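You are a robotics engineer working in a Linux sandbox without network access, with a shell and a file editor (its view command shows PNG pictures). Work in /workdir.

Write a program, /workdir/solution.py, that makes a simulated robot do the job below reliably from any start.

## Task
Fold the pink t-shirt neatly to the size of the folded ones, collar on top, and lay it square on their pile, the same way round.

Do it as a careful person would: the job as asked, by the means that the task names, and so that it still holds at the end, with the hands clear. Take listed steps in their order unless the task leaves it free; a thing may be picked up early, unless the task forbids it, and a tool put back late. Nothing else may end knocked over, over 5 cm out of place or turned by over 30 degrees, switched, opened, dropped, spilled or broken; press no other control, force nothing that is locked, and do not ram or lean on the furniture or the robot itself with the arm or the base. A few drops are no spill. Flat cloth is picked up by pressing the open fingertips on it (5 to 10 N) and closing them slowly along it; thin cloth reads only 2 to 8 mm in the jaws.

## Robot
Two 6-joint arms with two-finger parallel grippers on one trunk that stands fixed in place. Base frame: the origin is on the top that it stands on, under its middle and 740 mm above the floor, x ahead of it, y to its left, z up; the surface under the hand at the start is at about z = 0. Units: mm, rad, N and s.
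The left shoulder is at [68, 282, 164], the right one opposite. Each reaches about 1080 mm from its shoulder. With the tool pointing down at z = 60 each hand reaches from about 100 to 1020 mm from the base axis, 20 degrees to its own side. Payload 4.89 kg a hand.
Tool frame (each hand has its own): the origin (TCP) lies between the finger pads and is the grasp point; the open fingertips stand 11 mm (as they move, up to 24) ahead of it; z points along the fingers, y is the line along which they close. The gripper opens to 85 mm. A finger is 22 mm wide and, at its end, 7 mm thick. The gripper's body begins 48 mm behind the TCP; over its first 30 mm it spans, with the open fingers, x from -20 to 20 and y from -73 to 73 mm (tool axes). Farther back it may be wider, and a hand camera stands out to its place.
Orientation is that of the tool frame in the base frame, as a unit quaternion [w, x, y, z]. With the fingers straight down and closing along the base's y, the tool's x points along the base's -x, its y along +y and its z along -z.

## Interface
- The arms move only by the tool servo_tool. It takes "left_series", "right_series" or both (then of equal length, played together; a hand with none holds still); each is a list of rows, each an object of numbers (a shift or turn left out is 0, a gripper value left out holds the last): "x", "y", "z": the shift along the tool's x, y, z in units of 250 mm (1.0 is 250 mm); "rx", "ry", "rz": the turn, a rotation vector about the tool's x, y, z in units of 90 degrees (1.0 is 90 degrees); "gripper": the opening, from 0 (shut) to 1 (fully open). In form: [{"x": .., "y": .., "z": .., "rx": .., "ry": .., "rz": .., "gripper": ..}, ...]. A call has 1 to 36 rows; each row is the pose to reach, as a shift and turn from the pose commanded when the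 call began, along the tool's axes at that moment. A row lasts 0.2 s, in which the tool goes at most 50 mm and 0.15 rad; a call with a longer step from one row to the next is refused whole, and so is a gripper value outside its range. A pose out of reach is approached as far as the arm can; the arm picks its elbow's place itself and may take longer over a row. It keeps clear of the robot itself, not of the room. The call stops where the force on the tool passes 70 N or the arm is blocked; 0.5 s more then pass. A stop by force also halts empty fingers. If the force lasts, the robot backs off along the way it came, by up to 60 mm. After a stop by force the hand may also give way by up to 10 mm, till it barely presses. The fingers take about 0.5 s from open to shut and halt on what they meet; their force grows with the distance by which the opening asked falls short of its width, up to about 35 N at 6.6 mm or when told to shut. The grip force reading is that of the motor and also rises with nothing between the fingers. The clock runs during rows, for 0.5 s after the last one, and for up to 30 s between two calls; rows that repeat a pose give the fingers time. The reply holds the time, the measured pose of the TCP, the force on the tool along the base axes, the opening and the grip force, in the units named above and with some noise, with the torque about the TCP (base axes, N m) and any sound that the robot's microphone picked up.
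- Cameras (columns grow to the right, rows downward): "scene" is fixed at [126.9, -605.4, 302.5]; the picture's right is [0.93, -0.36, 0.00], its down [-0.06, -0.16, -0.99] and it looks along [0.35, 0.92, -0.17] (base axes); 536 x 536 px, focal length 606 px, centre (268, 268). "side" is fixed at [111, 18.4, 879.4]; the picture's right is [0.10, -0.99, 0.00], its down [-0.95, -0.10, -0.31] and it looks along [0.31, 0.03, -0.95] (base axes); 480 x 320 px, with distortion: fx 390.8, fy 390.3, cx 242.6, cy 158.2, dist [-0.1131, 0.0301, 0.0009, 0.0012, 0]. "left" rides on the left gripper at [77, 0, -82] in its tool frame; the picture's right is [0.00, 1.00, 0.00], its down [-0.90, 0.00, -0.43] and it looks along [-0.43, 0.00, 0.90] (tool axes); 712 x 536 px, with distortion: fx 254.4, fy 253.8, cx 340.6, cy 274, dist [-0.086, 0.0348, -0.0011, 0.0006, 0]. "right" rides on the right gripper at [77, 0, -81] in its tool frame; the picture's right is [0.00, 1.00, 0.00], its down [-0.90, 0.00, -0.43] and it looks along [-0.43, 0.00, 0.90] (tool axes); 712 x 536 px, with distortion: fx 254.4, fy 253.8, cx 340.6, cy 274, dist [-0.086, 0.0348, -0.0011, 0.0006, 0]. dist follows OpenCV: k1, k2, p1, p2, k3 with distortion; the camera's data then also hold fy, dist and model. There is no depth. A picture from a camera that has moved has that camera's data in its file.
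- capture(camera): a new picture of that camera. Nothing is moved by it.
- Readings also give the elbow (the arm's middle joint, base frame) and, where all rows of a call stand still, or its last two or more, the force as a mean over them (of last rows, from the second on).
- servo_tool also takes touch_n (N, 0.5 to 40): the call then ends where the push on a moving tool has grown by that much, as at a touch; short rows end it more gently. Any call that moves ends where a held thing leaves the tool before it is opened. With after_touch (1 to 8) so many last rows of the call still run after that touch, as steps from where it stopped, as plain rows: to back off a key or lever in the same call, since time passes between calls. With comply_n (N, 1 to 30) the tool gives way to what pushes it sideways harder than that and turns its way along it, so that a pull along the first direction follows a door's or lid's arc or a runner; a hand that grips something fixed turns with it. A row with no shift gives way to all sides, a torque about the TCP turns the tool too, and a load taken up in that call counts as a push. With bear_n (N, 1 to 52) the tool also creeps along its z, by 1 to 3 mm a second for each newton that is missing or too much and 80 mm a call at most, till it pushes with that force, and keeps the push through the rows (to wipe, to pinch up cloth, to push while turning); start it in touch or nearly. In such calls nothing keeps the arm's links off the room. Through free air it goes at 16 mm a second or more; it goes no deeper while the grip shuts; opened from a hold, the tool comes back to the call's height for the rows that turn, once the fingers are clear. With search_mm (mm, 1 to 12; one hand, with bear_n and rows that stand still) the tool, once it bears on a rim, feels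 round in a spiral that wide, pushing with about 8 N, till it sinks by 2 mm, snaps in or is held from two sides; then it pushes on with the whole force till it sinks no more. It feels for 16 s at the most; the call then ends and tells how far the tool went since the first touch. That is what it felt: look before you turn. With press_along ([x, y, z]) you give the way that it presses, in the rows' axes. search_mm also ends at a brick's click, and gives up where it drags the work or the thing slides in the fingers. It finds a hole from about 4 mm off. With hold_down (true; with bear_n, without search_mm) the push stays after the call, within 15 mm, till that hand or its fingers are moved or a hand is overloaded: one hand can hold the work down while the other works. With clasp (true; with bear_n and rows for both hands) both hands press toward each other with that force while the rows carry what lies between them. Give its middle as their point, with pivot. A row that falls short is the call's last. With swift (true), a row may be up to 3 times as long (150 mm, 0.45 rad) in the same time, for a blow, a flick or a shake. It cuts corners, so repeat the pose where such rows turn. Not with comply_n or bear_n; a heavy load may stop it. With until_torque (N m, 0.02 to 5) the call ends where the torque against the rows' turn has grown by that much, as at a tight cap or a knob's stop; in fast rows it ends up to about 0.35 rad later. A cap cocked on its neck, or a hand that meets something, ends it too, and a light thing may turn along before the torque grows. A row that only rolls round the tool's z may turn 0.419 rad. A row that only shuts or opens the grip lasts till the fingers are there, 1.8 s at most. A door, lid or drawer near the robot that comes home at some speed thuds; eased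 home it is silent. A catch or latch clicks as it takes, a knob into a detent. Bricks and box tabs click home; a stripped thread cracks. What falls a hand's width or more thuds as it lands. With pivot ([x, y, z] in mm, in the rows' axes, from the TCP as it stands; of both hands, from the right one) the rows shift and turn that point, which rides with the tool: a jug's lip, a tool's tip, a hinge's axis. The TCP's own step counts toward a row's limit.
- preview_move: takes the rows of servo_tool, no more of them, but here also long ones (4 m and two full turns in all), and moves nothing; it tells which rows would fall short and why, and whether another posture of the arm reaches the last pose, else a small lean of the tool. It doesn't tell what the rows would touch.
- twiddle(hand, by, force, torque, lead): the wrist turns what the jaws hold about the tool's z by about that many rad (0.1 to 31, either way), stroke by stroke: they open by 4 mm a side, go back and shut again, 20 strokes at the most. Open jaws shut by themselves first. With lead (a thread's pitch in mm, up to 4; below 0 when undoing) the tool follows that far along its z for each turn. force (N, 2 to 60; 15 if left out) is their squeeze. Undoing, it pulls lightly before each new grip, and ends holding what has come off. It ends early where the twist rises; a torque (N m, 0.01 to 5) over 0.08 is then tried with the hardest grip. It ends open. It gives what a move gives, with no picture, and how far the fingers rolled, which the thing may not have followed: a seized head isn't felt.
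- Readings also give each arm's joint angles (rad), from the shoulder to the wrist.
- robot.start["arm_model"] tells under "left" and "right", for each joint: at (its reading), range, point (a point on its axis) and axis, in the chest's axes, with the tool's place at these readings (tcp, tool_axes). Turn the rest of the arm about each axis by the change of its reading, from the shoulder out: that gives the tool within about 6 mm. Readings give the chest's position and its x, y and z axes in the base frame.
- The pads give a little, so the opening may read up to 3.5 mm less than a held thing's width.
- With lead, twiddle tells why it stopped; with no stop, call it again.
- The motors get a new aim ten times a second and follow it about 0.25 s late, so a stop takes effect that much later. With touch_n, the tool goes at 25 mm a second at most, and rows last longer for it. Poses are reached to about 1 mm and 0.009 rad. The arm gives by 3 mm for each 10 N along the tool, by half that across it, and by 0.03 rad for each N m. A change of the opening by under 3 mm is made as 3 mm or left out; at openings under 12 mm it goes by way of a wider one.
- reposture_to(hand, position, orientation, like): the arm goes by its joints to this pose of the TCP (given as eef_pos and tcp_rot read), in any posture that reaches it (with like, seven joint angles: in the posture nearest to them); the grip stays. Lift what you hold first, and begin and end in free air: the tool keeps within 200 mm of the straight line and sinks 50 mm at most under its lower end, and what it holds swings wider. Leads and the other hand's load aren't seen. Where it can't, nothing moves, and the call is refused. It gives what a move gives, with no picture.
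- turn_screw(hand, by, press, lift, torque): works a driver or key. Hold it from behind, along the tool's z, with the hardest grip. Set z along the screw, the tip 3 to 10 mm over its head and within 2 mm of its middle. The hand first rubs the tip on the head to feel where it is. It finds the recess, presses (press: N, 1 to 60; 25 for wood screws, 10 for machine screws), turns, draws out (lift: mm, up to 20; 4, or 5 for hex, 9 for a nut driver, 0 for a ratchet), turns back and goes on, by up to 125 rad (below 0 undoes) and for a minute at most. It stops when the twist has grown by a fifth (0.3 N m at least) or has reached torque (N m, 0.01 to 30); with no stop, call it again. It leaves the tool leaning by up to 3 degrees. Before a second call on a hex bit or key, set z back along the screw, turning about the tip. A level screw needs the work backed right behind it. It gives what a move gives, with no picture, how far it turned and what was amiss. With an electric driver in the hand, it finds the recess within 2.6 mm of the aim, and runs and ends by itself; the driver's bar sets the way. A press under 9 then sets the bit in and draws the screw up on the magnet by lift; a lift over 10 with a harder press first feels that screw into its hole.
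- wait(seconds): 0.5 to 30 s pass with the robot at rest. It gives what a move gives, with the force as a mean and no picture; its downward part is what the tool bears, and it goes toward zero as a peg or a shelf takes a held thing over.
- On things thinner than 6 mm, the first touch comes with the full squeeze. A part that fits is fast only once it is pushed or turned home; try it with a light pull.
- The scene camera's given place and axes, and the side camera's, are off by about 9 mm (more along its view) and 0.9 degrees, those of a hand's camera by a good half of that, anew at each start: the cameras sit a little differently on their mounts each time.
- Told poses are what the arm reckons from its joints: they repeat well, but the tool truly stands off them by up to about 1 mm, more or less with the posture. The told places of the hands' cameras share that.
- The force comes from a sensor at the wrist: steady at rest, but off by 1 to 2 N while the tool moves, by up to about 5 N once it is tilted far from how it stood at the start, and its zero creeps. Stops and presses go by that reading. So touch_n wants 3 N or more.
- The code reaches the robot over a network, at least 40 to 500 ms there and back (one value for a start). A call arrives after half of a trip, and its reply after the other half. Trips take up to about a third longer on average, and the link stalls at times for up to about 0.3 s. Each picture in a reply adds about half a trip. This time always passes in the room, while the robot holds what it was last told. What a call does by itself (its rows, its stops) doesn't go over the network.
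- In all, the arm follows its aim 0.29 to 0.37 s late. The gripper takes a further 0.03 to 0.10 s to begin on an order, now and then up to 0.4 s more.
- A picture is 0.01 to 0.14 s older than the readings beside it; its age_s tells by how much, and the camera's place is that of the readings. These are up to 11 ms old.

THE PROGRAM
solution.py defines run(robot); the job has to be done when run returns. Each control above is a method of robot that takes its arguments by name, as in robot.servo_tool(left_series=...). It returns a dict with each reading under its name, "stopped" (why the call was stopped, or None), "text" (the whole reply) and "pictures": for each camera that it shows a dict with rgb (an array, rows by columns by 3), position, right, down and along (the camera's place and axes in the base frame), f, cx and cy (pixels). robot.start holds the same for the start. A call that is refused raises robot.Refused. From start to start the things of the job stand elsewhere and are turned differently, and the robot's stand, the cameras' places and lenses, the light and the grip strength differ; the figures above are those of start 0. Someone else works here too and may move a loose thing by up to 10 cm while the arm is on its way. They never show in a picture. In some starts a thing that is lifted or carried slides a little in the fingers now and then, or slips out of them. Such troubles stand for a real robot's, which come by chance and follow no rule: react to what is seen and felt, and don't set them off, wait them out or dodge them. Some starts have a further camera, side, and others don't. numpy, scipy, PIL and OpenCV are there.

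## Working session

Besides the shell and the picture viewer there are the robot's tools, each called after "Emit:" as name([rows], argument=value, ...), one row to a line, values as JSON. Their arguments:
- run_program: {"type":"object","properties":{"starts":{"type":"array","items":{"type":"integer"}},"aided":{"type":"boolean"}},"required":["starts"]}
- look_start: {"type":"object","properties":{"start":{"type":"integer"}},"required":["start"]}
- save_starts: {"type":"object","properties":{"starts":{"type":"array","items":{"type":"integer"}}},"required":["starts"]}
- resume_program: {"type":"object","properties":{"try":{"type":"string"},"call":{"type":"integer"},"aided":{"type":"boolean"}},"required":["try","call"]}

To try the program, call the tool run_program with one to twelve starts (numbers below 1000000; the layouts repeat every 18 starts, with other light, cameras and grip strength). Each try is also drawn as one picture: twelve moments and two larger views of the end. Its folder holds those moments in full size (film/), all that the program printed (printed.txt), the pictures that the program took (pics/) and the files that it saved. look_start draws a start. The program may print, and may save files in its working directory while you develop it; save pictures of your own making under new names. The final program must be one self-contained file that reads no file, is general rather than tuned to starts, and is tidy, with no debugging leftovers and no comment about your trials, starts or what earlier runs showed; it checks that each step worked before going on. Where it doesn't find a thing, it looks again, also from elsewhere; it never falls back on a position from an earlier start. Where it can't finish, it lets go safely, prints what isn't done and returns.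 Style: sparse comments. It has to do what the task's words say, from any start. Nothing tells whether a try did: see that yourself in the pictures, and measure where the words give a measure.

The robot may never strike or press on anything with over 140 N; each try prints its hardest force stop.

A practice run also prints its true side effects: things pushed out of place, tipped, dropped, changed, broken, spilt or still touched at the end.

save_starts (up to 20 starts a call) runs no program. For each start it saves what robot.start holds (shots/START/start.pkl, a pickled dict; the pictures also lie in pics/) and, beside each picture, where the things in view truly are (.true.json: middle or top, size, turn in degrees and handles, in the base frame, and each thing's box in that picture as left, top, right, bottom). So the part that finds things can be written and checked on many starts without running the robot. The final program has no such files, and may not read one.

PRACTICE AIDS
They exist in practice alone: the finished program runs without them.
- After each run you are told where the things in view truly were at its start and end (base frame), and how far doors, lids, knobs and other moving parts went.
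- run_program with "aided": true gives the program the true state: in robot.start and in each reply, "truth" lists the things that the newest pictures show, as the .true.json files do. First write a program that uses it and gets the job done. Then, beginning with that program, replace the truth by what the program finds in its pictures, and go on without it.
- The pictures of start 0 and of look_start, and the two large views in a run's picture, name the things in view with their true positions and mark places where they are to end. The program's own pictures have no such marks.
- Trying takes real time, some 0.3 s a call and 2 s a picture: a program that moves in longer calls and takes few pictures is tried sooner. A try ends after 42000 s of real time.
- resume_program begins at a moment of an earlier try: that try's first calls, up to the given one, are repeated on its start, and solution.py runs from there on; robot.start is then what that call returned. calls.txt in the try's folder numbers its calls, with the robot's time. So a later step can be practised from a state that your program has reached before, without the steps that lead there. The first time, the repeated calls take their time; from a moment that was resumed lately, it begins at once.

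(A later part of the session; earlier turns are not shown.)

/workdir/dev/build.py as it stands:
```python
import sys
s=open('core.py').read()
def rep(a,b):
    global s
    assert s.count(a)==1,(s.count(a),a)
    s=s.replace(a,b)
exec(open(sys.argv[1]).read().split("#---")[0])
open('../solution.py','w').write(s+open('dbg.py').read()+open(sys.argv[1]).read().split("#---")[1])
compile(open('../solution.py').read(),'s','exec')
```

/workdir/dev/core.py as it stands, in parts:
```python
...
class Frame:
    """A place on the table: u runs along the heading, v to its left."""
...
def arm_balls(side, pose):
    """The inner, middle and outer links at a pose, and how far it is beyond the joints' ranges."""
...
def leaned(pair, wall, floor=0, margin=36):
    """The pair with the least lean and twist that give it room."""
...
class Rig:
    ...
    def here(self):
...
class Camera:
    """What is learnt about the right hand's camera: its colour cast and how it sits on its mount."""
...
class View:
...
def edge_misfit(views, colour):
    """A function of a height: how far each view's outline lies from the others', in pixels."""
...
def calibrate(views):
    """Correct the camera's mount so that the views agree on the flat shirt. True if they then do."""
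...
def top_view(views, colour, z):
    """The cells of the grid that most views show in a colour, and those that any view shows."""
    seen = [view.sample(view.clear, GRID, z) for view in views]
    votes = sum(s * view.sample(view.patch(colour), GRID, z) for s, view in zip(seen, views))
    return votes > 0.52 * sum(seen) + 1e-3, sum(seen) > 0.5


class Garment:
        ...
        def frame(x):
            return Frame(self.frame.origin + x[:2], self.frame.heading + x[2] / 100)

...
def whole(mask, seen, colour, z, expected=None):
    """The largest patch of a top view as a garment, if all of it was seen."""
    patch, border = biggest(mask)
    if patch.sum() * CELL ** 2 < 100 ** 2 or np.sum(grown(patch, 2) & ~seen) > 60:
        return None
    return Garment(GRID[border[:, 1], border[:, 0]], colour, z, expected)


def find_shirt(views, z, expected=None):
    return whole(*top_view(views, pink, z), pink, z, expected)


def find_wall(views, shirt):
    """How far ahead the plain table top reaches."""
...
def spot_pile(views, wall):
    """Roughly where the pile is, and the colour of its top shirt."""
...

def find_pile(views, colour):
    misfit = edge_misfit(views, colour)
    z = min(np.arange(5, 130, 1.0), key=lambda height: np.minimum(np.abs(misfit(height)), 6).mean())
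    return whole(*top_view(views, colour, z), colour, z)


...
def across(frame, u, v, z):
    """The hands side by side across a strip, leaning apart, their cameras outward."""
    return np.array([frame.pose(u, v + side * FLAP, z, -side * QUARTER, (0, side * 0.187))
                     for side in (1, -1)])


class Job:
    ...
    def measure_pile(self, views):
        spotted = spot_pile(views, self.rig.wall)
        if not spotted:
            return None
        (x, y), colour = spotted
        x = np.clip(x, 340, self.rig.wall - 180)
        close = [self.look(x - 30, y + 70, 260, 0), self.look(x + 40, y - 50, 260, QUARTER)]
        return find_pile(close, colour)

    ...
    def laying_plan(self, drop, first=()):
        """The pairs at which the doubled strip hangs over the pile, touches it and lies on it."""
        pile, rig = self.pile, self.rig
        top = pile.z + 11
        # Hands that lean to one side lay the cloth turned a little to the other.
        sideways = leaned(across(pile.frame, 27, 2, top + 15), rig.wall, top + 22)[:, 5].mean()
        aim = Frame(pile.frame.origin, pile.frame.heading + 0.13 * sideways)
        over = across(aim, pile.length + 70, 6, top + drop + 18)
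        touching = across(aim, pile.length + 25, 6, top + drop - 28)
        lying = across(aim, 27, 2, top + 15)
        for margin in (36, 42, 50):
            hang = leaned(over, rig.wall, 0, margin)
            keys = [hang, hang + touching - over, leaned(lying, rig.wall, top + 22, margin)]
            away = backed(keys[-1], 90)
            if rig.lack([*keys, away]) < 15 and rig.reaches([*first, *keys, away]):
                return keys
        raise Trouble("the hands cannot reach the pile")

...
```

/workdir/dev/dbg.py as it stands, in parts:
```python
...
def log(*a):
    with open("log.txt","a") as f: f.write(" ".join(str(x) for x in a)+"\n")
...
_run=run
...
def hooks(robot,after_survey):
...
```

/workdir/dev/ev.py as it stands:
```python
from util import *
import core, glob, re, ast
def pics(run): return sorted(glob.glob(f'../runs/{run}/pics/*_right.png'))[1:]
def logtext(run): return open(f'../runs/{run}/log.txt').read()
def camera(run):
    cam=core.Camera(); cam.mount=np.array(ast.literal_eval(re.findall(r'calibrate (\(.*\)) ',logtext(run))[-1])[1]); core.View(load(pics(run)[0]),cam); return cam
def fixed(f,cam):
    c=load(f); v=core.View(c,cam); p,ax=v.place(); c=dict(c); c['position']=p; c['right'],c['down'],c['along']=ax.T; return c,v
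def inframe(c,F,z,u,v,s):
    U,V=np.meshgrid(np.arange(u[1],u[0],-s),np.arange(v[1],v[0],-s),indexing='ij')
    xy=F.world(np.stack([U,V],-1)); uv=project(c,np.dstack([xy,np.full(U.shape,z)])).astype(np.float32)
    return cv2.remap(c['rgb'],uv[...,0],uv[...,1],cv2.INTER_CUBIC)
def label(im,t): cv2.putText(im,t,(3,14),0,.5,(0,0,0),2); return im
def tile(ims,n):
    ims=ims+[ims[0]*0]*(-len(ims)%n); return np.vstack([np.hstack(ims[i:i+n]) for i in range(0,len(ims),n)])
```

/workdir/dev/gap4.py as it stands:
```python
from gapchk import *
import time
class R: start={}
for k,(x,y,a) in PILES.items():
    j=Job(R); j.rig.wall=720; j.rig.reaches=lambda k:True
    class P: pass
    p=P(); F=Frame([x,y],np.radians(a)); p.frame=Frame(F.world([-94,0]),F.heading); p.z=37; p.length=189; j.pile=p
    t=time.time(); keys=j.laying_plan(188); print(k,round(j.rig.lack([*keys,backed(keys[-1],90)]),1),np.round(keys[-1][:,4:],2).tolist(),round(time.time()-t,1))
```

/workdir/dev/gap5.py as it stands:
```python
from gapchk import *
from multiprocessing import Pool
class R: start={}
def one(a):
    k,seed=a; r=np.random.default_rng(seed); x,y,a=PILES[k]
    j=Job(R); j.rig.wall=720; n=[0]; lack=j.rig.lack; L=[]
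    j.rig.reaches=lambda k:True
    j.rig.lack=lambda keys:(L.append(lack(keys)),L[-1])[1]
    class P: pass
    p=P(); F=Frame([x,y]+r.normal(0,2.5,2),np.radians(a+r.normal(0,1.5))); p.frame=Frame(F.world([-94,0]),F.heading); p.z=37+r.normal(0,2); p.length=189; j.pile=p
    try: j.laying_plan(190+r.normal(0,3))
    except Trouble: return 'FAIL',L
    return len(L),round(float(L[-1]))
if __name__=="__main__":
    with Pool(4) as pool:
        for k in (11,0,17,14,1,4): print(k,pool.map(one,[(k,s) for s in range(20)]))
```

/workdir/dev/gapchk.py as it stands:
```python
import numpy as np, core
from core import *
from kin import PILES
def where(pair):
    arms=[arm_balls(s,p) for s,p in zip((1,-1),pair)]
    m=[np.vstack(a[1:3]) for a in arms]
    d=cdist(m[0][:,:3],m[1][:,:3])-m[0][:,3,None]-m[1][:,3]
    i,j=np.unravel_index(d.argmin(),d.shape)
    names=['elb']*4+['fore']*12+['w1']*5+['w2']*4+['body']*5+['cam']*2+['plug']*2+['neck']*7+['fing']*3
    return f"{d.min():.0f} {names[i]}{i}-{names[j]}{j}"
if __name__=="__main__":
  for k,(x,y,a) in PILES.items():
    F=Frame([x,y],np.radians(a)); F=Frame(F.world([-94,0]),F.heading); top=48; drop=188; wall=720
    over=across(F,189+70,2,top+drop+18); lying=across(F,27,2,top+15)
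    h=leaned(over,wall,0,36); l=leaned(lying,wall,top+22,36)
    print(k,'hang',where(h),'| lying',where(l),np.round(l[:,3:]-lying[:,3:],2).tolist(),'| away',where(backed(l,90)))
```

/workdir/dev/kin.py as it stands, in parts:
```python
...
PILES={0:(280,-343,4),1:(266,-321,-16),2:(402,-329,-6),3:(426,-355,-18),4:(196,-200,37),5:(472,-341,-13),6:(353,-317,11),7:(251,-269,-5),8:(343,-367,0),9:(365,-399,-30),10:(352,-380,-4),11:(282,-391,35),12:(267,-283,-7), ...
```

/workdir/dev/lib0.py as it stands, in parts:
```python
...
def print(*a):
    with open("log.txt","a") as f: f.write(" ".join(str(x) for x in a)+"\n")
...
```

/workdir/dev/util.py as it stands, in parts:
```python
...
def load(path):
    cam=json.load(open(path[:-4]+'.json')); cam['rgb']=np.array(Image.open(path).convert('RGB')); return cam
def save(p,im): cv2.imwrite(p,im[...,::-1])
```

Emit:
run_program(starts=[534017,660701,921920,549649,533362,599418,693267,224383,218190,948679,604241,561598])

```text
start 534017: the program ran to its end; ended at 134 s after 56 calls; force stops 0; side effects: none; picture: runs/023_start534017/film.png
truly, at the start (base frame, mm): pink t-shirt middle [449.0, 14.0, 2.0], its own corners (two of the hem, then the upper outer ends) [[251.0, 174.0, 2.0], [237.0, -127.0, 2.0], [539.0, -221.0, 3.0], [560.0, 239.0, 3.0]], the middle of its top edge [629.0, 6.0, 2.0], 100% lying open; folded t-shirt middle [282.0, -391.0, 30.0], turned -55.0 degrees; folded t-shirt middle [289.0, -396.0, 10.0], turned -58.0 degrees
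truly, at the end (base frame, mm): pink t-shirt middle [287.0, -374.0, 46.0], its own corners (two of the hem, then the upper outer ends) [[321.0, -289.0, 46.0], [370.0, -357.0, 50.0], [299.0, -325.0, 61.0], [316.0, -339.0, 50.0]], the middle of its top edge [366.0, -315.0, 42.0], 28% lying open; folded t-shirt middle [345.0, -350.0, 30.0], turned -58.0 degrees; folded t-shirt middle [337.0, -366.0, 10.0], turned -62.0 degrees
Not done: the shirt does not lie neatly folded on the pile; edges within 40 mm and size within 12 mm of the pile's

start 660701: the program ran to its end; ended at 108 s after 56 calls; force stops 0; side effects: none; picture: runs/023_start660701/film.png
truly, at the start (base frame, mm): pink t-shirt middle [449.0, 14.0, 2.0], its own corners (two of the hem, then the upper outer ends) [[251.0, 174.0, 2.0], [237.0, -127.0, 2.0], [539.0, -221.0, 3.0], [560.0, 239.0, 3.0]], the middle of its top edge [629.0, 6.0, 2.0], 100% lying open
truly, at the end (base frame, mm): pink t-shirt middle [278.0, -392.0, 54.0], its own corners (two of the hem, then the upper outer ends) [[314.0, -296.0, 46.0], [371.0, -384.0, 52.0], [302.0, -336.0, 50.0], [321.0, -387.0, 46.0]], the middle of its top edge [361.0, -335.0, 42.0], 28% lying open; folded t-shirt middle [282.0, -391.0, 30.0], turned -55.0 degrees; folded t-shirt middle [289.0, -396.0, 10.0], turned -58.0 degrees
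Done: edges within 12 mm and size within 14 mm of the pile's

start 921920: the program ran to its end; ended at 118 s after 56 calls; force stops 0; side effects: none; picture: runs/023_start921920/film.png
truly, at the start (base frame, mm): pink t-shirt middle [414.0, 55.0, 2.0], its own corners (two of the hem, then the upper outer ends) [[162.0, 89.0, 2.0], [306.0, -175.0, 2.0], [613.0, -98.0, 3.0], [393.0, 306.0, 3.0]], the middle of its top edge [572.0, 142.0, 2.0], 100% lying open; folded t-shirt middle [264.0, -293.0, 30.0], turned -84.0 degrees
truly, at the end (base frame, mm): pink t-shirt middle [259.0, -291.0, 54.0], its own corners (two of the hem, then the upper outer ends) [[344.0, -221.0, 51.0], [355.0, -325.0, 54.0], [298.0, -248.0, 56.0], [306.0, -299.0, 54.0]], the middle of its top edge [352.0, -274.0, 46.0], 28% lying open; folded t-shirt middle [263.0, -293.0, 30.0], turned -84.0 degrees; folded t-shirt middle [271.0, -296.0, 10.0], turned -86.0 degrees
Done: edges within 15 mm and size within 15 mm of the pile's

start 549649: the program ran to its end; ended at 110 s after 56 calls; force stops 0; side effects: none; picture: runs/023_start549649/film.png
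truly, at the start (base frame, mm): pink t-shirt middle [388.0, 73.0, 2.0], its own corners (two of the hem, then the upper outer ends) [[144.0, 142.0, 2.0], [249.0, -140.0, 3.0], [563.0, -108.0, 3.0], [403.0, 323.0, 3.0]], the middle of its top edge [557.0, 135.0, 2.0], 100% lying open; folded t-shirt middle [266.0, -321.0, 30.0], turned -106.0 degrees
truly, at the end (base frame, mm): pink t-shirt middle [258.0, -323.0, 53.0], its own corners (two of the hem, then the upper outer ends) [[358.0, -316.0, 46.0], [326.0, -396.0, 54.0], [309.0, -300.0, 55.0], [296.0, -358.0, 47.0]], the middle of its top edge [353.0, -352.0, 45.0], 28% lying open; folded t-shirt middle [266.0, -321.0, 30.0], turned -106.0 degrees; folded t-shirt middle [267.0, -330.0, 10.0], turned -108.0 degrees
Done: edges within 9 mm and size within 11 mm of the pile's

start 533362: the program ran to its end; ended at 94 s after 57 calls; force stops 0; side effects: none; picture: runs/023_start533362/film.png
truly, at the start (base frame, mm): pink t-shirt middle [426.0, 107.0, 2.0], its own corners (two of the hem, then the upper outer ends) [[197.0, 218.0, 2.0], [251.0, -78.0, 2.0], [566.0, -101.0, 3.0], [483.0, 351.0, 3.0]], the middle of its top edge [603.0, 139.0, 2.0], 100% lying open
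truly, at the end (base frame, mm): pink t-shirt middle [190.0, -203.0, 54.0], its own corners (two of the hem, then the upper outer ends) [[233.0, -114.0, 49.0], [285.0, -185.0, 55.0], [199.0, -145.0, 58.0], [218.0, -188.0, 53.0]], the middle of its top edge [269.0, -143.0, 42.0], 28% lying open; folded t-shirt middle [196.0, -200.0, 30.0], turned -53.0 degrees; folded t-shirt middle [203.0, -206.0, 10.0], turned -56.0 degrees
Done: edges within 8 mm and size within 12 mm of the pile's

start 599418: the program ran to its end; ended at 113 s after 56 calls; force stops 0; side effects: none; picture: runs/023_start599418/film.png
truly, at the start (base frame, mm): pink t-shirt middle [378.0, 42.0, 2.0], its own corners (two of the hem, then the upper outer ends) [[150.0, 155.0, 2.0], [201.0, -141.0, 2.0], [516.0, -168.0, 3.0], [438.0, 286.0, 3.0]], the middle of its top edge [555.0, 72.0, 2.0], 100% lying open; folded t-shirt middle [280.0, -343.0, 30.0], turned -86.0 degrees
truly, at the end (base frame, mm): pink t-shirt middle [274.0, -340.0, 53.0], its own corners (two of the hem, then the upper outer ends) [[354.0, -287.0, 47.0], [362.0, -380.0, 47.0], [326.0, -316.0, 54.0], [318.0, -345.0, 48.0]], the middle of its top edge [371.0, -332.0, 42.0], 30% lying open; folded t-shirt middle [280.0, -343.0, 30.0], turned -86.0 degrees; folded t-shirt middle [287.0, -348.0, 10.0], turned -88.0 degrees
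Done: edges within 15 mm and size within 21 mm of the pile's

start 693267: the program ran to its end; ended at 117 s after 56 calls; force stops 0; side effects: none; picture: runs/023_start693267/film.png
truly, at the start (base frame, mm): pink t-shirt middle [347.0, 38.0, 2.0], its own corners (two of the hem, then the upper outer ends) [[141.0, 188.0, 2.0], [142.0, -113.0, 2.0], [448.0, -192.0, 3.0], [447.0, 268.0, 3.0]], the middle of its top edge [527.0, 39.0, 2.0], 100% lying open
truly, at the end (base frame, mm): pink t-shirt middle [306.0, -399.0, 53.0], its own corners (two of the hem, then the upper outer ends) [[399.0, -345.0, 45.0], [393.0, -438.0, 47.0], [350.0, -356.0, 56.0], [341.0, -429.0, 56.0]], the middle of its top edge [404.0, -398.0, 43.0], 27% lying open; folded t-shirt middle [309.0, -401.0, 30.0], turned -90.0 degrees; folded t-shirt middle [316.0, -407.0, 10.0], turned -92.0 degrees
Done: edges within 10 mm and size within 3 mm of the pile's

start 224383: the program ran to its end; ended at 115 s after 56 calls; force stops 0; side effects: none; picture: runs/023_start224383/film.png
truly, at the start (base frame, mm): pink t-shirt middle [315.0, 98.0, 2.0], its own corners (two of the hem, then the upper outer ends) [[162.0, 300.0, 2.0], [77.0, 11.0, 2.0], [347.0, -152.0, 3.0], [477.0, 290.0, 3.0]], the middle of its top edge [488.0, 47.0, 2.0], 100% lying open; folded t-shirt middle [258.0, -242.0, 30.0], turned -112.0 degrees
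truly, at the end (base frame, mm): pink t-shirt middle [254.0, -239.0, 53.0], its own corners (two of the hem, then the upper outer ends) [[357.0, -243.0, 47.0], [321.0, -317.0, 52.0], [309.0, -221.0, 55.0], [294.0, -271.0, 47.0]], the middle of its top edge [344.0, -272.0, 48.0], 28% lying open; folded t-shirt middle [258.0, -242.0, 30.0], turned -112.0 degrees; folded t-shirt middle [258.0, -251.0, 10.0], turned -114.0 degrees
Done: edges within 9 mm and size within 11 mm of the pile's

start 218190: the program ran to its end; ended at 120 s after 56 calls; force stops 0; side effects: none; picture: runs/023_start218190/film.png
truly, at the start (base frame, mm): pink t-shirt middle [413.0, 62.0, 2.0], its own corners (two of the hem, then the upper outer ends) [[175.0, 151.0, 2.0], [258.0, -139.0, 3.0], [574.0, -131.0, 3.0], [447.0, 311.0, 3.0]], the middle of its top edge [587.0, 112.0, 2.0], 100% lying open; folded t-shirt middle [267.0, -283.0, 30.0], turned -97.0 degrees; folded t-shirt middle [271.0, -291.0, 10.0], turned -99.0 degrees
truly, at the end (base frame, mm): pink t-shirt middle [260.0, -287.0, 54.0], its own corners (two of the hem, then the upper outer ends) [[365.0, -236.0, 49.0], [342.0, -348.0, 53.0], [311.0, -260.0, 53.0], [301.0, -303.0, 47.0]], the middle of its top edge [353.0, -302.0, 45.0], 28% lying open; folded t-shirt middle [267.0, -283.0, 30.0], turned -97.0 degrees; folded t-shirt middle [271.0, -291.0, 10.0], turned -99.0 degrees
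Done: edges within 11 mm and size within 9 mm of the pile's

start 948679: the program ran to its end; ended at 123 s after 56 calls; force stops 0; side effects: none; picture: runs/023_start948679/film.png
truly, at the start (base frame, mm): pink t-shirt middle [421.0, 142.0, 2.0], its own corners (two of the hem, then the upper outer ends) [[257.0, 337.0, 2.0], [186.0, 44.0, 3.0], [464.0, -106.0, 3.0], [573.0, 342.0, 3.0]], the middle of its top edge [596.0, 99.0, 2.0], 100% lying open
truly, at the end (base frame, mm): pink t-shirt middle [246.0, -268.0, 53.0], its own corners (two of the hem, then the upper outer ends) [[348.0, -220.0, 46.0], [326.0, -329.0, 48.0], [292.0, -231.0, 54.0], [287.0, -294.0, 50.0]], the middle of its top edge [343.0, -274.0, 44.0], 28% lying open; folded t-shirt middle [250.0, -269.0, 30.0], turned -95.0 degrees; folded t-shirt middle [255.0, -277.0, 10.0], turned -97.0 degrees
Done: edges within 9 mm and size within 10 mm of the pile's

start 604241: the program ran to its end; ended at 120 s after 56 calls; force stops 0; side effects: none; picture: runs/023_start604241/film.png
truly, at the start (base frame, mm): pink t-shirt middle [369.0, 83.0, 2.0], its own corners (two of the hem, then the upper outer ends) [[160.0, 229.0, 2.0], [168.0, -72.0, 3.0], [475.0, -144.0, 3.0], [464.0, 316.0, 3.0]], the middle of its top edge [549.0, 88.0, 2.0], 100% lying open; folded t-shirt middle [382.0, -413.0, 30.0], turned -54.0 degrees; folded t-shirt middle [389.0, -419.0, 10.0], turned -57.0 degrees
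truly, at the end (base frame, mm): pink t-shirt middle [378.0, -416.0, 54.0], its own corners (two of the hem, then the upper outer ends) [[432.0, -332.0, 47.0], [474.0, -397.0, 58.0], [389.0, -362.0, 60.0], [431.0, -410.0, 57.0]], the middle of its top edge [458.0, -361.0, 48.0], 28% lying open; folded t-shirt middle [382.0, -414.0, 30.0], turned -54.0 degrees; folded t-shirt middle [389.0, -419.0, 10.0], turned -57.0 degrees
Done: edges within 7 mm and size within 4 mm of the pile's

start 561598: the program ran to its end; ended at 107 s after 57 calls; force stops 0; side effects: none; picture: runs/023_start561598/film.png
truly, at the start (base frame, mm): pink t-shirt middle [350.0, 109.0, 2.0], its own corners (two of the hem, then the upper outer ends) [[166.0, 285.0, 2.0], [127.0, -13.0, 2.0], [420.0, -132.0, 3.0], [480.0, 324.0, 3.0]], the middle of its top edge [528.0, 86.0, 2.0], 100% lying open; folded t-shirt middle [326.0, -349.0, 30.0], turned -75.0 degrees; folded t-shirt middle [334.0, -350.0, 10.0], turned -78.0 degrees
truly, at the end (base frame, mm): pink t-shirt middle [321.0, -348.0, 53.0], its own corners (two of the hem, then the upper outer ends) [[397.0, -290.0, 46.0], [423.0, -380.0, 50.0], [358.0, -303.0, 60.0], [361.0, -358.0, 56.0]], the middle of its top edge [411.0, -317.0, 43.0], 29% lying open; folded t-shirt middle [326.0, -349.0, 30.0], turned -75.0 degrees; folded t-shirt middle [334.0, -350.0, 10.0], turned -78.0 degrees
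Done: edges within 8 mm and size within 11 mm of the pile's
```

```bash
cd /workdir/dev; python res2.py 023
```

```text
218190 True 11 u -95 104 v -98 86 L 199 W 184 out (7, 7) fill 0.77 turn -1.7
224383 True 11 u -93 103 v -88 97 L 196 W 185 out (4, 4) fill 0.79 turn 0.9
533362 True 11 u -94 105 v -94 92 L 199 W 186 out (7, 4) fill 0.8 turn -0.5
534017 True 11 u -58 124 v -78 109 L 182 W 187 out (3, 4) fill 0.76 turn 5.8
549649 True 11 u -97 106 v -97 88 L 202 W 184 out (8, 7) fill 0.77 turn -0.6
561598 True 11 u -94 100 v -91 95 L 194 W 185 out (6, 3) fill 0.77 turn 1.1
599418 True 11 u -96 102 v -93 103 L 199 W 196 out (5, 9) fill 0.76 turn -1.0
604241 True 11 u -92 102 v -89 89 L 193 W 178 out (8, 5) fill 0.78 turn 0.0
660701 True 11 u -84 105 v -95 91 L 189 W 186 out (9, 6) fill 0.76 turn -2.1
693267 True 11 u -87 105 v -86 88 L 192 W 174 out (4, 6) fill 0.79 turn -0.9
921920 True 11 u -95 106 v -87 103 L 201 W 190 out (2, 12) fill 0.76 turn 3.3
948679 True 11 u -94 104 v -91 93 L 198 W 184 out (7, 11) fill 0.77 turn 0.1
```

View /workdir/view/a.png

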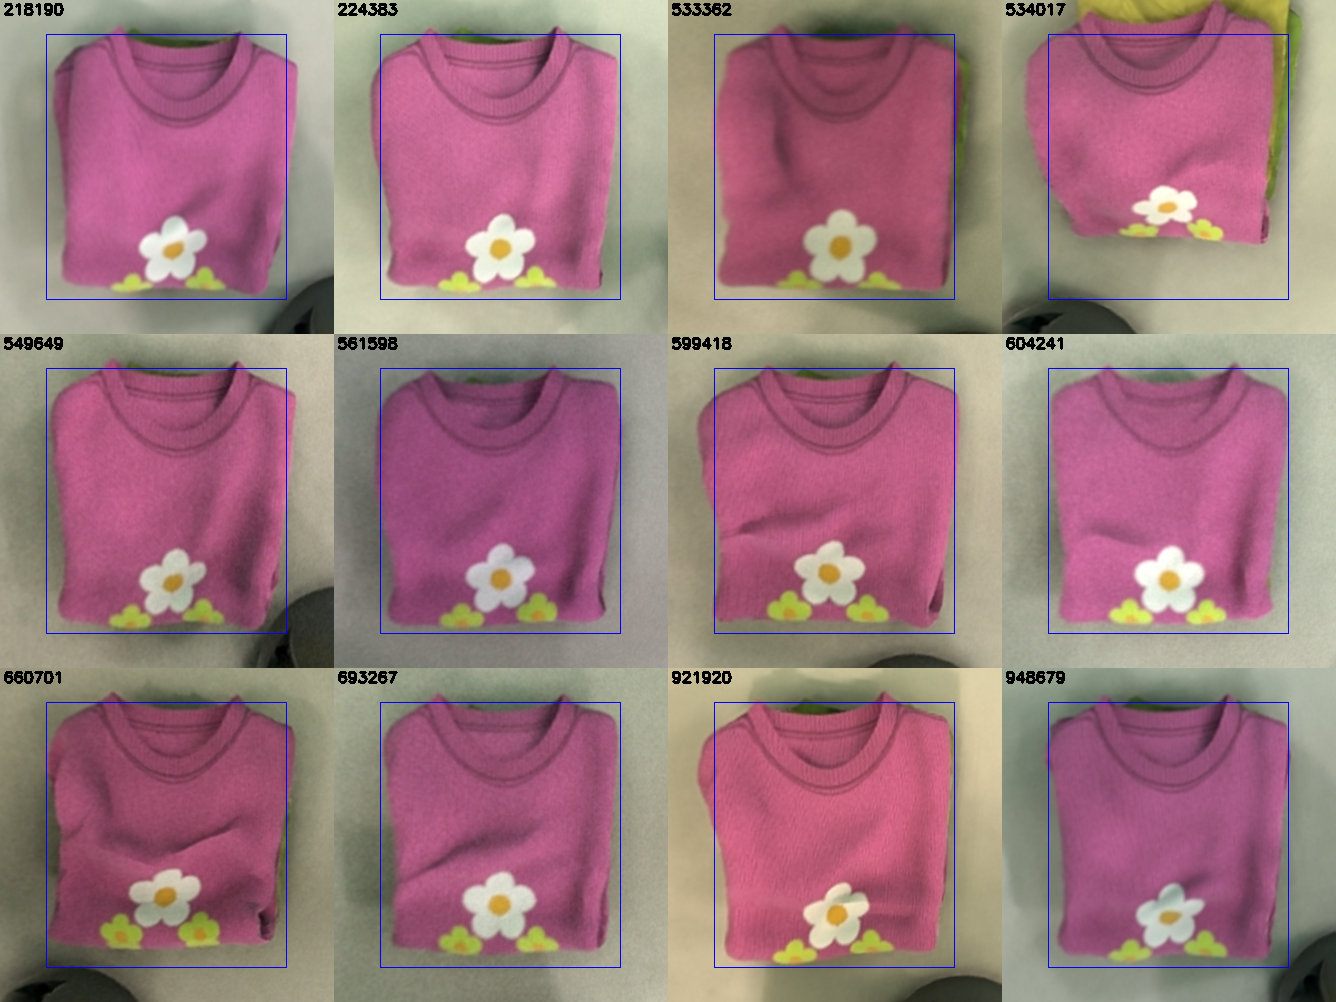

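View /workdir/runs/023_start534017/film.png

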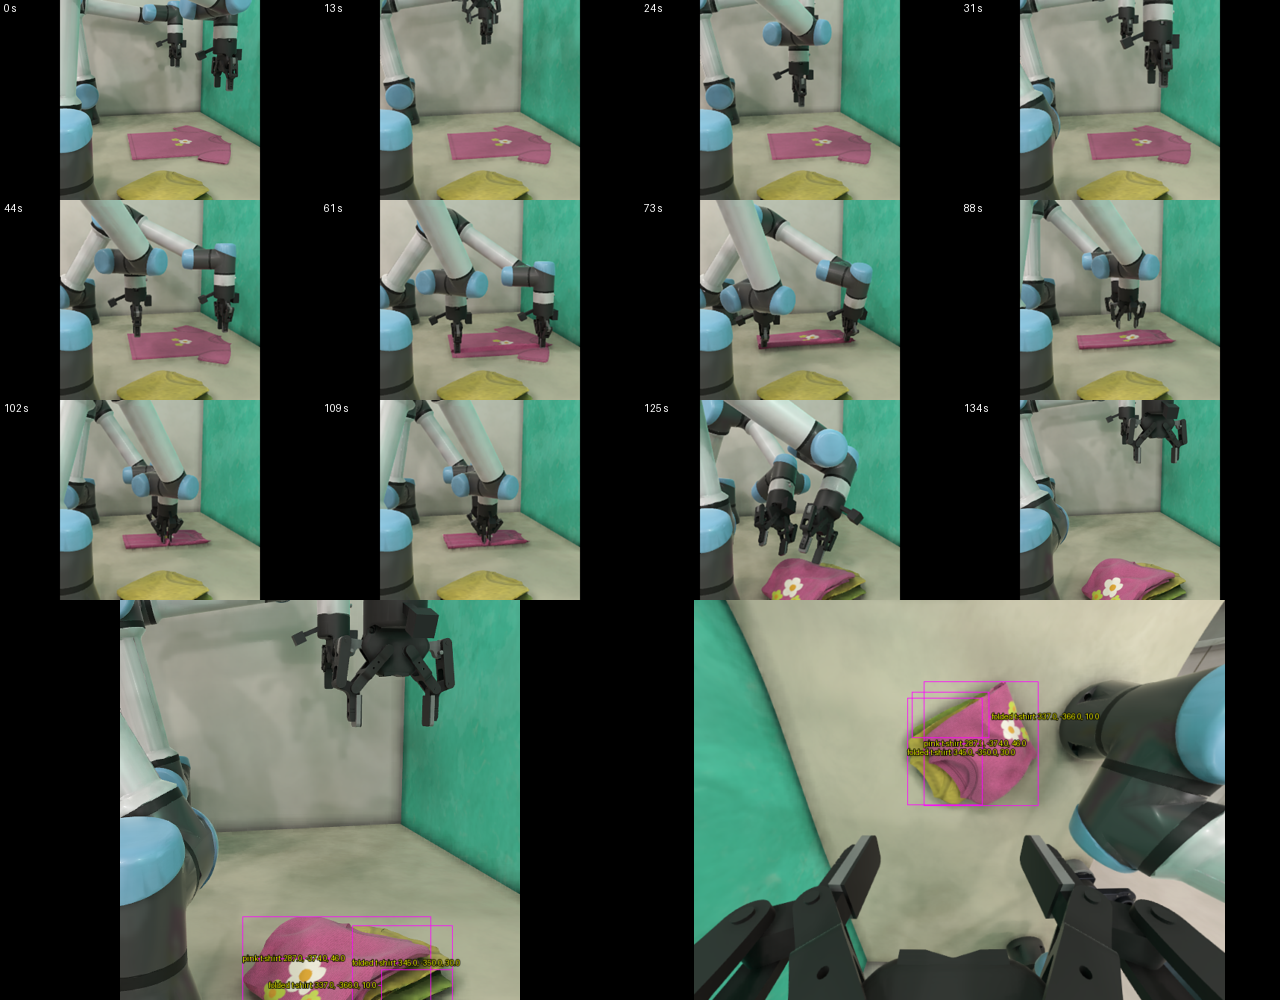

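```bash
cd /workdir/dev; tail -14 ../runs/023_start534017/calls.txt | tr '\n' ';'; echo; tail -14 ../runs/023_start660701/calls.txt | tr '\n' ';'; python - <<'E'
from ev import *
from kin import PILES
run='023_start534017'; ps=pics(run); cam=core.Camera(); core.calibrate([core.View(load(p),cam) for p in ps[:4]])
x,y,a=PILES[11]; F=core.Frame([x,y],np.radians(a)); ims=[]
for p in (ps[4],ps[7],ps[-2],ps[-1]):
    c,v=fixed(p,cam); im=inframe(c,F,40,(-150,210),(-165,165),1); cv2.rectangle(im,(75,110),(255,309),(0,0,255),1); ims.append(label(im,p.split('/')[-1]))
save('../view/b.png',tile(ims,4))
E
```

```text
43 97.3 s servo_tool;44 99.8 s servo_tool;45 101.8 s servo_tool;46 103.3 s servo_tool;47 109.4 s servo_tool;48 111.1 s servo_tool;49 113.8 s servo_tool;50 117.7 s servo_tool;51 118.3 s capture;52 122.7 s servo_tool;53 125.4 s servo_tool;54 125.9 s preview_move;55 132.7 s servo_tool;56 133.2 s capture;
43 76.2 s servo_tool;44 77.8 s servo_tool;45 79.7 s servo_tool;46 81.5 s servo_tool;47 87.2 s servo_tool;48 88.6 s servo_tool;49 91.0 s servo_tool;50 94.9 s servo_tool;51 95.0 s capture;52 98.7 s servo_tool;53 101.1 s servo_tool;54 101.3 s preview_move;55 107.6 s servo_tool;56 107.8 s capture;
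```

View /workdir/view/b.png

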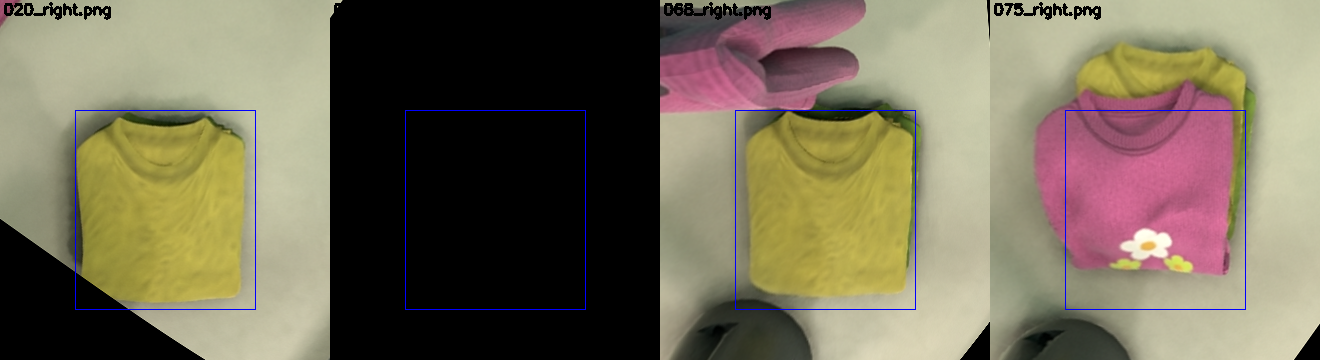

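```bash
cat > /workdir/solution.py <<'E'
def run(robot):
    print("\n".join(l for l in robot.start["text"].split("\n") if "joint" not in l and "chest" not in l and "elbow" not in l))
    robot.capture(camera="scene"); robot.capture(camera="right"); robot.capture(camera="left")
E
```

```text
(no output)
```

Emit:
resume_program(try="023_start534017", call=52)

```text
start 534017: the program ran to its end; ended at 125 s after 3 calls; force stops 0; side effects: child tee is still touched; picture: runs/024_start534017/film.png
truly, at the start (base frame, mm): pink t-shirt middle [449.0, 14.0, 2.0], its own corners (two of the hem, then the upper outer ends) [[251.0, 174.0, 2.0], [237.0, -127.0, 2.0], [539.0, -221.0, 3.0], [560.0, 239.0, 3.0]], the middle of its top edge [629.0, 6.0, 2.0], 100% lying open; folded t-shirt middle [282.0, -391.0, 30.0], turned -55.0 degrees; folded t-shirt middle [289.0, -396.0, 10.0], turned -58.0 degrees
truly, at the end (base frame, mm): pink t-shirt middle [265.0, -393.0, 51.0], its own corners (two of the hem, then the upper outer ends) [[298.0, -311.0, 46.0], [346.0, -378.0, 50.0], [276.0, -347.0, 61.0], [293.0, -360.0, 51.0]], the middle of its top edge [342.0, -336.0, 43.0], 26% lying open; folded t-shirt middle [318.0, -372.0, 31.0], turned -59.0 degrees; folded t-shirt middle [322.0, -377.0, 10.0], turned -61.0 degrees
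t: 122.7
left_eef_pos: [198.2, -380.9, 71.1]
left_tcp_rot: [0.067, 0.451, 0.8, -0.39]
left_contact_force: [-0.8, 0.8, 16.2]
left_ft_torque: [-0.23, 0.39, -0.17]
left_grip_width: 8.4
left_grasp_force: 4.4
right_eef_pos: [256.7, -448.8, 69.7]
right_tcp_rot: [0.335, 0.846, -0.395, -0.127]
right_contact_force: [-4.3, -3.6, 20.4]
right_ft_torque: [0.06, 0.39, -0.18]
right_grip_width: 6.4
right_grasp_force: 16.0
```

```bash
cd /workdir/dev; cp core.py ../solution.py; ls ../runs/024_start534017/pics; python - <<'E'
from ev import *
ps=[sorted(glob.glob(f'../runs/024_start534017/pics/*_{c}.png'))[-1] for c in ('scene','right','left')]
save('../view/b.png',np.hstack([cv2.resize(load(p)['rgb'],None,fx=.7,fy=.7) for p in ps]))
E
```

```text
071_scene.json
071_scene.png
072_right.json
072_right.png
073_left.json
073_left.png
```

View /workdir/view/b.png

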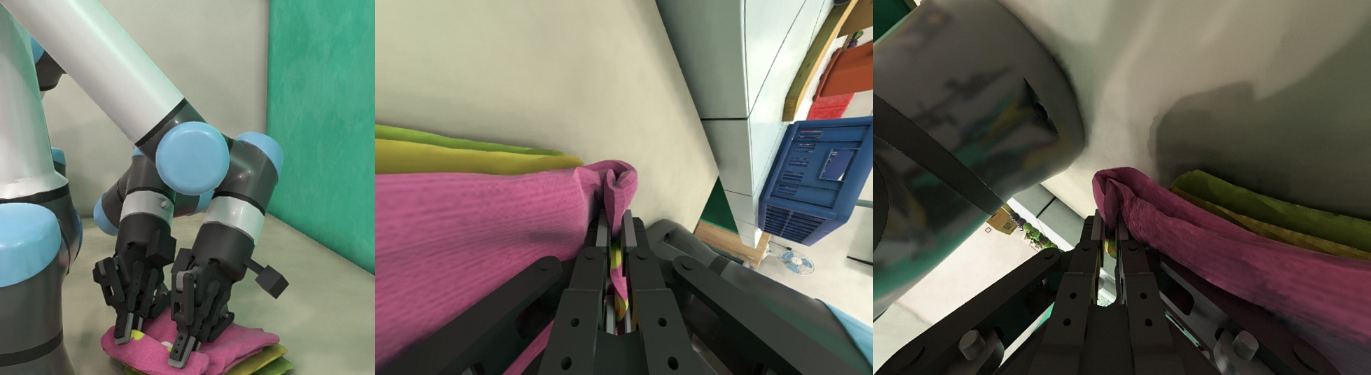

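```bash
cd /workdir/dev; cat > pz.py <<'E'
from ev import *
from multiprocessing import Pool
def prep(run):
    ps=pics(run)
    if len(ps)<6: return None
    cam=core.Camera(); vs=[core.View(load(p),cam) for p in ps[:6]]; core.calibrate(vs[:4])
    sh=core.find_shirt(vs[:3],3); wall=core.find_wall(vs[:3],sh); _,col=core.spot_pile(vs[:3],wall)
    p=core.find_pile(vs[4:6],col); s=int(run.split('start')[-1])
    return s%18,int(p.z),round(p.width),round(p.length),s
if __name__=="__main__":
    runs=[r.split('/')[-1] for n in ('013','014','015','016','021','022','023') for r in sorted(glob.glob(f'../runs/{n}_start*'))]
    with Pool(4) as p: R=sorted(r for r in p.map(prep,runs) if r)
    for k in range(18): print(k,[r[1:4] for r in R if r[0]==k])
    print([r for r in R if r[0]==11])
E
OMP_NUM_THREADS=1 python pz.py; python - <<'E'
from gapchk import *
class R: start=dict(left_eef_pos=[198.2,-380.9,71.1],left_tcp_rot=[0.067,0.451,0.8,-0.39],right_eef_pos=[256.7,-448.8,69.7],right_tcp_rot=[0.335,0.846,-0.395,-0.127])
r=Rig(R); r.yaws=np.array([-1.0,2.2]); h=r.here(); print(h.round(2))
for s,p in zip((1,-1),h):
    o=arm_balls(s,p)[2][:-3]; print((o[:,2]-o[:,3]).min())
E
grep -h -B1 "servo_tool 8 " ../runs/01[34]*/log.txt ../runs/022*/log.txt | grep "servo_tool 1[3-9]" | grep -o "\[[-0-9]*, -[0-9]*, [6-9][0-9]\], \[[-0-9]*, [-0-9]*, [-0-9]*\]" | awk -F'[][, ]+' '{printf "%s:%s ", $4, $7}'
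```

```text
0 [(29, 174, 189), (29, 175, 189), (30, 175, 189), (30, 175, 189), (30, 175, 189)]
1 [(27, 176, 192), (28, 175, 190), (28, 176, 191), (28, 176, 191), (29, 175, 191), (29, 176, 190), (31, 174, 189)]
2 [(28, 175, 189), (28, 175, 190), (29, 174, 189), (29, 174, 190)]
3 [(28, 176, 190), (29, 175, 189), (30, 175, 190)]
4 [(32, 171, 190), (32, 172, 189), (32, 172, 189), (32, 172, 190), (33, 170, 187), (35, 170, 187), (35, 170, 188)]
5 [(27, 176, 190), (27, 176, 191), (28, 175, 190), (29, 174, 189)]
6 [(30, 174, 189), (31, 172, 188)]
7 [(26, 177, 193), (28, 174, 191), (28, 174, 192), (31, 173, 189)]
8 [(28, 174, 190), (34, 171, 187)]
9 [(29, 173, 189), (29, 173, 189), (30, 172, 189)]
10 [(28, 174, 190), (29, 174, 188), (30, 173, 188)]
11 [(22, 178, 194), (24, 176, 192), (28, 174, 189), (28, 174, 190), (29, 173, 189), (30, 173, 188), (30, 173, 188), (32, 172, 188), (33, 172, 188)]
12 [(28, 175, 191), (29, 174, 191), (30, 174, 188), (31, 173, 189)]
13 [(26, 176, 191), (27, 176, 192), (28, 175, 191), (28, 176, 191), (28, 176, 191)]
14 [(29, 175, 192), (30, 174, 192), (30, 175, 190), (30, 175, 191), (31, 174, 189), (32, 174, 190)]
15 [(29, 172, 189), (29, 172, 189), (30, 172, 188), (31, 172, 188), (31, 173, 188), (31, 173, 189)]
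16 [(27, 176, 190), (30, 173, 188), (30, 174, 189), (31, 173, 188)]
17 [(28, 175, 189), (29, 174, 190), (30, 173, 188), (30, 173, 189), (32, 171, 186), (32, 172, 187)]
[(11, 22, 178, 194, 534017), (11, 24, 176, 192, 209), (11, 28, 174, 189, 47), (11, 28, 174, 190, 660701), (11, 29, 173, 189, 119), (11, 30, 173, 188, 1001), (11, 30, 173, 188, 466121), (11, 32, 172, 188, 191), (11, 33, 172, 188, 227)]
[[ 1.9233e+02 -3.9733e+02  5.4620e+01 -1.0300e+00  2.7000e-01  7.7000e-01]
 [ 2.4519e+02 -4.5999e+02  5.1860e+01  2.2700e+00  5.3000e-01  5.1000e-01]]
69.76626666266662
67.61551802578755
76:5 79:3 77:3 75:4 79:1 79:2 80:3 78:4 81:1 80:1 78:3 80:4 77:3 80:4 77:1 81:1 81:1 82:2 78:1 78:4 79:1 80:1 75:5 74:5 78:3 78:2 82:1 82:1 78:3 78:4 78:2 79:2 79:1 80:1 79:2 78:3 79:1 80:2 76:5 78:2 77:4 79:3 78:3 77:3 82:1 85:1 77:2 77:4 77:2 79:2 77:6 80:4 77:7 78:3 78:3 78:4 80:3 82:2 73:10 71:13 78:1 82:3 77:3 78:0 
```

```bash
cd /workdir/dev; cat > pz2.py <<'E'
from ev import *
from multiprocessing import Pool
def zfit(vs,col,cap=6):
    m=core.edge_misfit(vs,col); return min(np.arange(5,70,1.0),key=lambda h:np.minimum(np.abs(m(h)),cap).mean())
def prep(run):
    ps=pics(run)
    if len(ps)<6: return None
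    cam=core.Camera(); vs=[core.View(load(p),cam) for p in ps[:6]]; core.calibrate(vs[:4])
    sh=core.find_shirt(vs[:3],3); wall=core.find_wall(vs[:3],sh); _,col=core.spot_pile(vs[:3],wall)
    s=int(run.split('start')[-1])
    return s%18,zfit(vs[4:6],col),zfit(vs[:3]+vs[4:6],col),zfit(vs[:3],col),zfit(vs[1:3]+vs[4:6],col),zfit(vs,col)
if __name__=="__main__":
    runs=[r.split('/')[-1] for n in ('013','014','015','016','021','022','023') for r in sorted(glob.glob(f'../runs/{n}_start*'))]
    with Pool(4) as p: R=np.array(sorted(r for r in p.map(prep,runs) if r))
    print(R[:,1:].mean(0).round(1),R[:,1:].std(0).round(1),R[:,1:].min(0),R[:,1:].max(0)); print(R[R[:,0]==11][:,1:].T)
E
OMP_NUM_THREADS=1 python pz2.py
```

```text
[29.5 28.3 31.  26.8 27. ] [2.1 1.2 1.7 1.4 1.5] [22. 26. 26. 23. 24.] [35. 31. 35. 30. 31.]
[[22. 24. 28. 28. 29. 30. 30. 32. 33.]
 [27. 27. 28. 28. 28. 26. 27. 29. 31.]
 [28. 35. 31. 33. 30. 29. 30. 31. 33.]
 [24. 23. 25. 25. 26. 24. 27. 28. 29.]
 [28. 27. 28. 27. 27. 26. 27. 29. 31.]]
```

```bash
cd /workdir/dev; python - <<'E'
s=open('core.py').read()
def rep(a,b):
    global s
    assert s.count(a)==1,(s.count(a),a)
    s=s.replace(a,b)
rep("""def find_pile(views, colour):
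    misfit = edge_misfit(views, colour)
""","""def find_pile(far, close, colour):
    \"\"\"The pile's top shirt: its height from all views, its outline from the close ones.\"\"\"
    misfit = edge_misfit(far + close, colour)
""")
rep("    return whole(*top_view(views, colour, z), colour, z)\n","    return whole(*top_view(close, colour, z), colour, z)\n")
rep("return find_pile(close, colour)","return find_pile(views, close, colour)")
rep("""        # Hands that lean to one side lay the cloth turned a little to the other.
        sideways = leaned(across(pile.frame, 27, 2, top + 15), rig.wall, top + 22)[:, 5].mean()
        aim = Frame(pile.frame.origin, pile.frame.heading + 0.13 * sideways)
""","""        # Leaning hands need more height, and lay the cloth turned a little away from their lean.
        lean = leaned(across(pile.frame, 27, 2, top + 20), rig.wall, top + 22)[:, 4:].mean(axis=0)
        aim = Frame(pile.frame.origin, pile.frame.heading + 0.12 * lean[1])
""")
rep("lying = across(aim, 27, 2, top + 15)","lying = across(aim, 27, 2, top + 20 + 14 * np.linalg.norm(lean))")
open('core.py','w').write(s)
E
sed -i 's/p.z=37/p.z=28/' gap4.py gap5.py; python gap4.py | tr '\n' ';'; OMP_NUM_THREADS=1 python gap5.py | cut -c1-200
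cat > x8.py <<'E'
#---
def dev(robot):
    def after(j,k):
        e=0
        if k==11: e=(-6,0,5)[int(robot.start["pictures"]["right"]["rgb"].sum())%3]
        j.pile.z+=e; log("# variant",k,f"L{k}_e{e+10}")
    hooks(robot,after); _run(robot)
E
python build.py x8.py
```

```text
0 4.1 [[0.51, 0.41], [0.16, 0.2]] 1.9;1 3.8 [[0.17, 0.36], [0.41, 0.09]] 1.9;2 0.0 [[0.02, 0.19], [-0.02, -0.19]] 1.0;3 0.0 [[0.06, 0.18], [-0.06, -0.18]] 0.8;4 0.0 [[-0.04, 0.5], [-0.05, 0.11]] 2.2;5 0.0 [[0.04, 0.18], [-0.04, -0.18]] 0.9;6 0.0 [[-0.03, 0.25], [0.14, -0.06]] 2.3;7 4.8 [[-0.07, 0.31], [0.26, 0.12]] 1.9;8 0.0 [[0.11, 0.3], [0.24, -0.02]] 2.3;9 0.0 [[0.1, 0.18], [-0.01, -0.15]] 5.0;10 0.0 [[0.2, 0.25], [0.14, -0.1]] 3.1;11 8.4 [[0.31, 0.9], [0.41, 0.53]] 2.1;12 3.3 [[-0.01, 0.31], [0.26, 0.07]] 1.8;13 0.0 [[0.11, 0.32], [0.08, -0.02]] 2.1;14 0.0 [[0.21, 0.52], [0.16, 0.18]] 2.2;15 0.0 [[0.28, 0.49], [0.45, 0.18]] 1.9;16 0.0 [[0.16, 0.33], [0.37, 0.04]] 2.1;17 6.6 [[0.01, 0.29], [0.35, -0.11]] 1.7;11 [(1, 9), (1, 9), (1, 9), (1, 9), (1, 10), (1, 9), (1, 3), (1, 9), (1, 8), (1, 6), (1, 9), (1, 9), (1, 9), (1, 9), (1, 6), (1, 9), (1, 9), (1, 7), (1, 10), (1, 8)]
0 [(1, 0), (1, 0), (1, 4), (1, 0), (1, 0), (1, 0), (1, 0), (1, 0), (1, 1), (1, 1), (1, 5), (1, 4), (1, 0), (1, 0), (1, 3), (1, 0), (1, 0), (1, 0), (1, 0), (1, 0)]
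17 [(1, 11), (1, 9), (1, 7), (1, 8), (2, 2), (1, 6), (1, 9), (1, 6), (1, 4), (1, 2), (1, 8), (1, 6), (1, 9), (1, 7), (1, 3), (1, 8), (1, 6), (1, 8), (1, 6), (1, 7)]
14 [(1, 0), (1, 0), (1, 0), (1, 0), (1, 0), (1, 0), (1, 0), (1, 0), (1, 0), (1, 0), (1, 0), (1, 0), (1, 0), (1, 0), (1, 0), (1, 0), (1, 0), (1, 0), (1, 0), (1, 0)]
1 [(1, 2), (1, 4), (1, 4), (1, 3), (1, 0), (1, 3), (1, 5), (1, 4), (1, 3), (1, 5), (1, 3), (1, 0), (1, 0), (1, 0), (1, 3), (1, 3), (1, 0), (1, 4), (1, 2), (1, 4)]
4 [(1, 0), (1, 2), (1, 0), (1, 0), (1, 2), (1, 0), (1, 0), (1, 0), (1, 0), (1, 0), (1, 1), (1, 0), (1, 0), (1, 0), (1, 0), (1, 0), (1, 0), (1, 1), (1, 5), (1, 0)]
```

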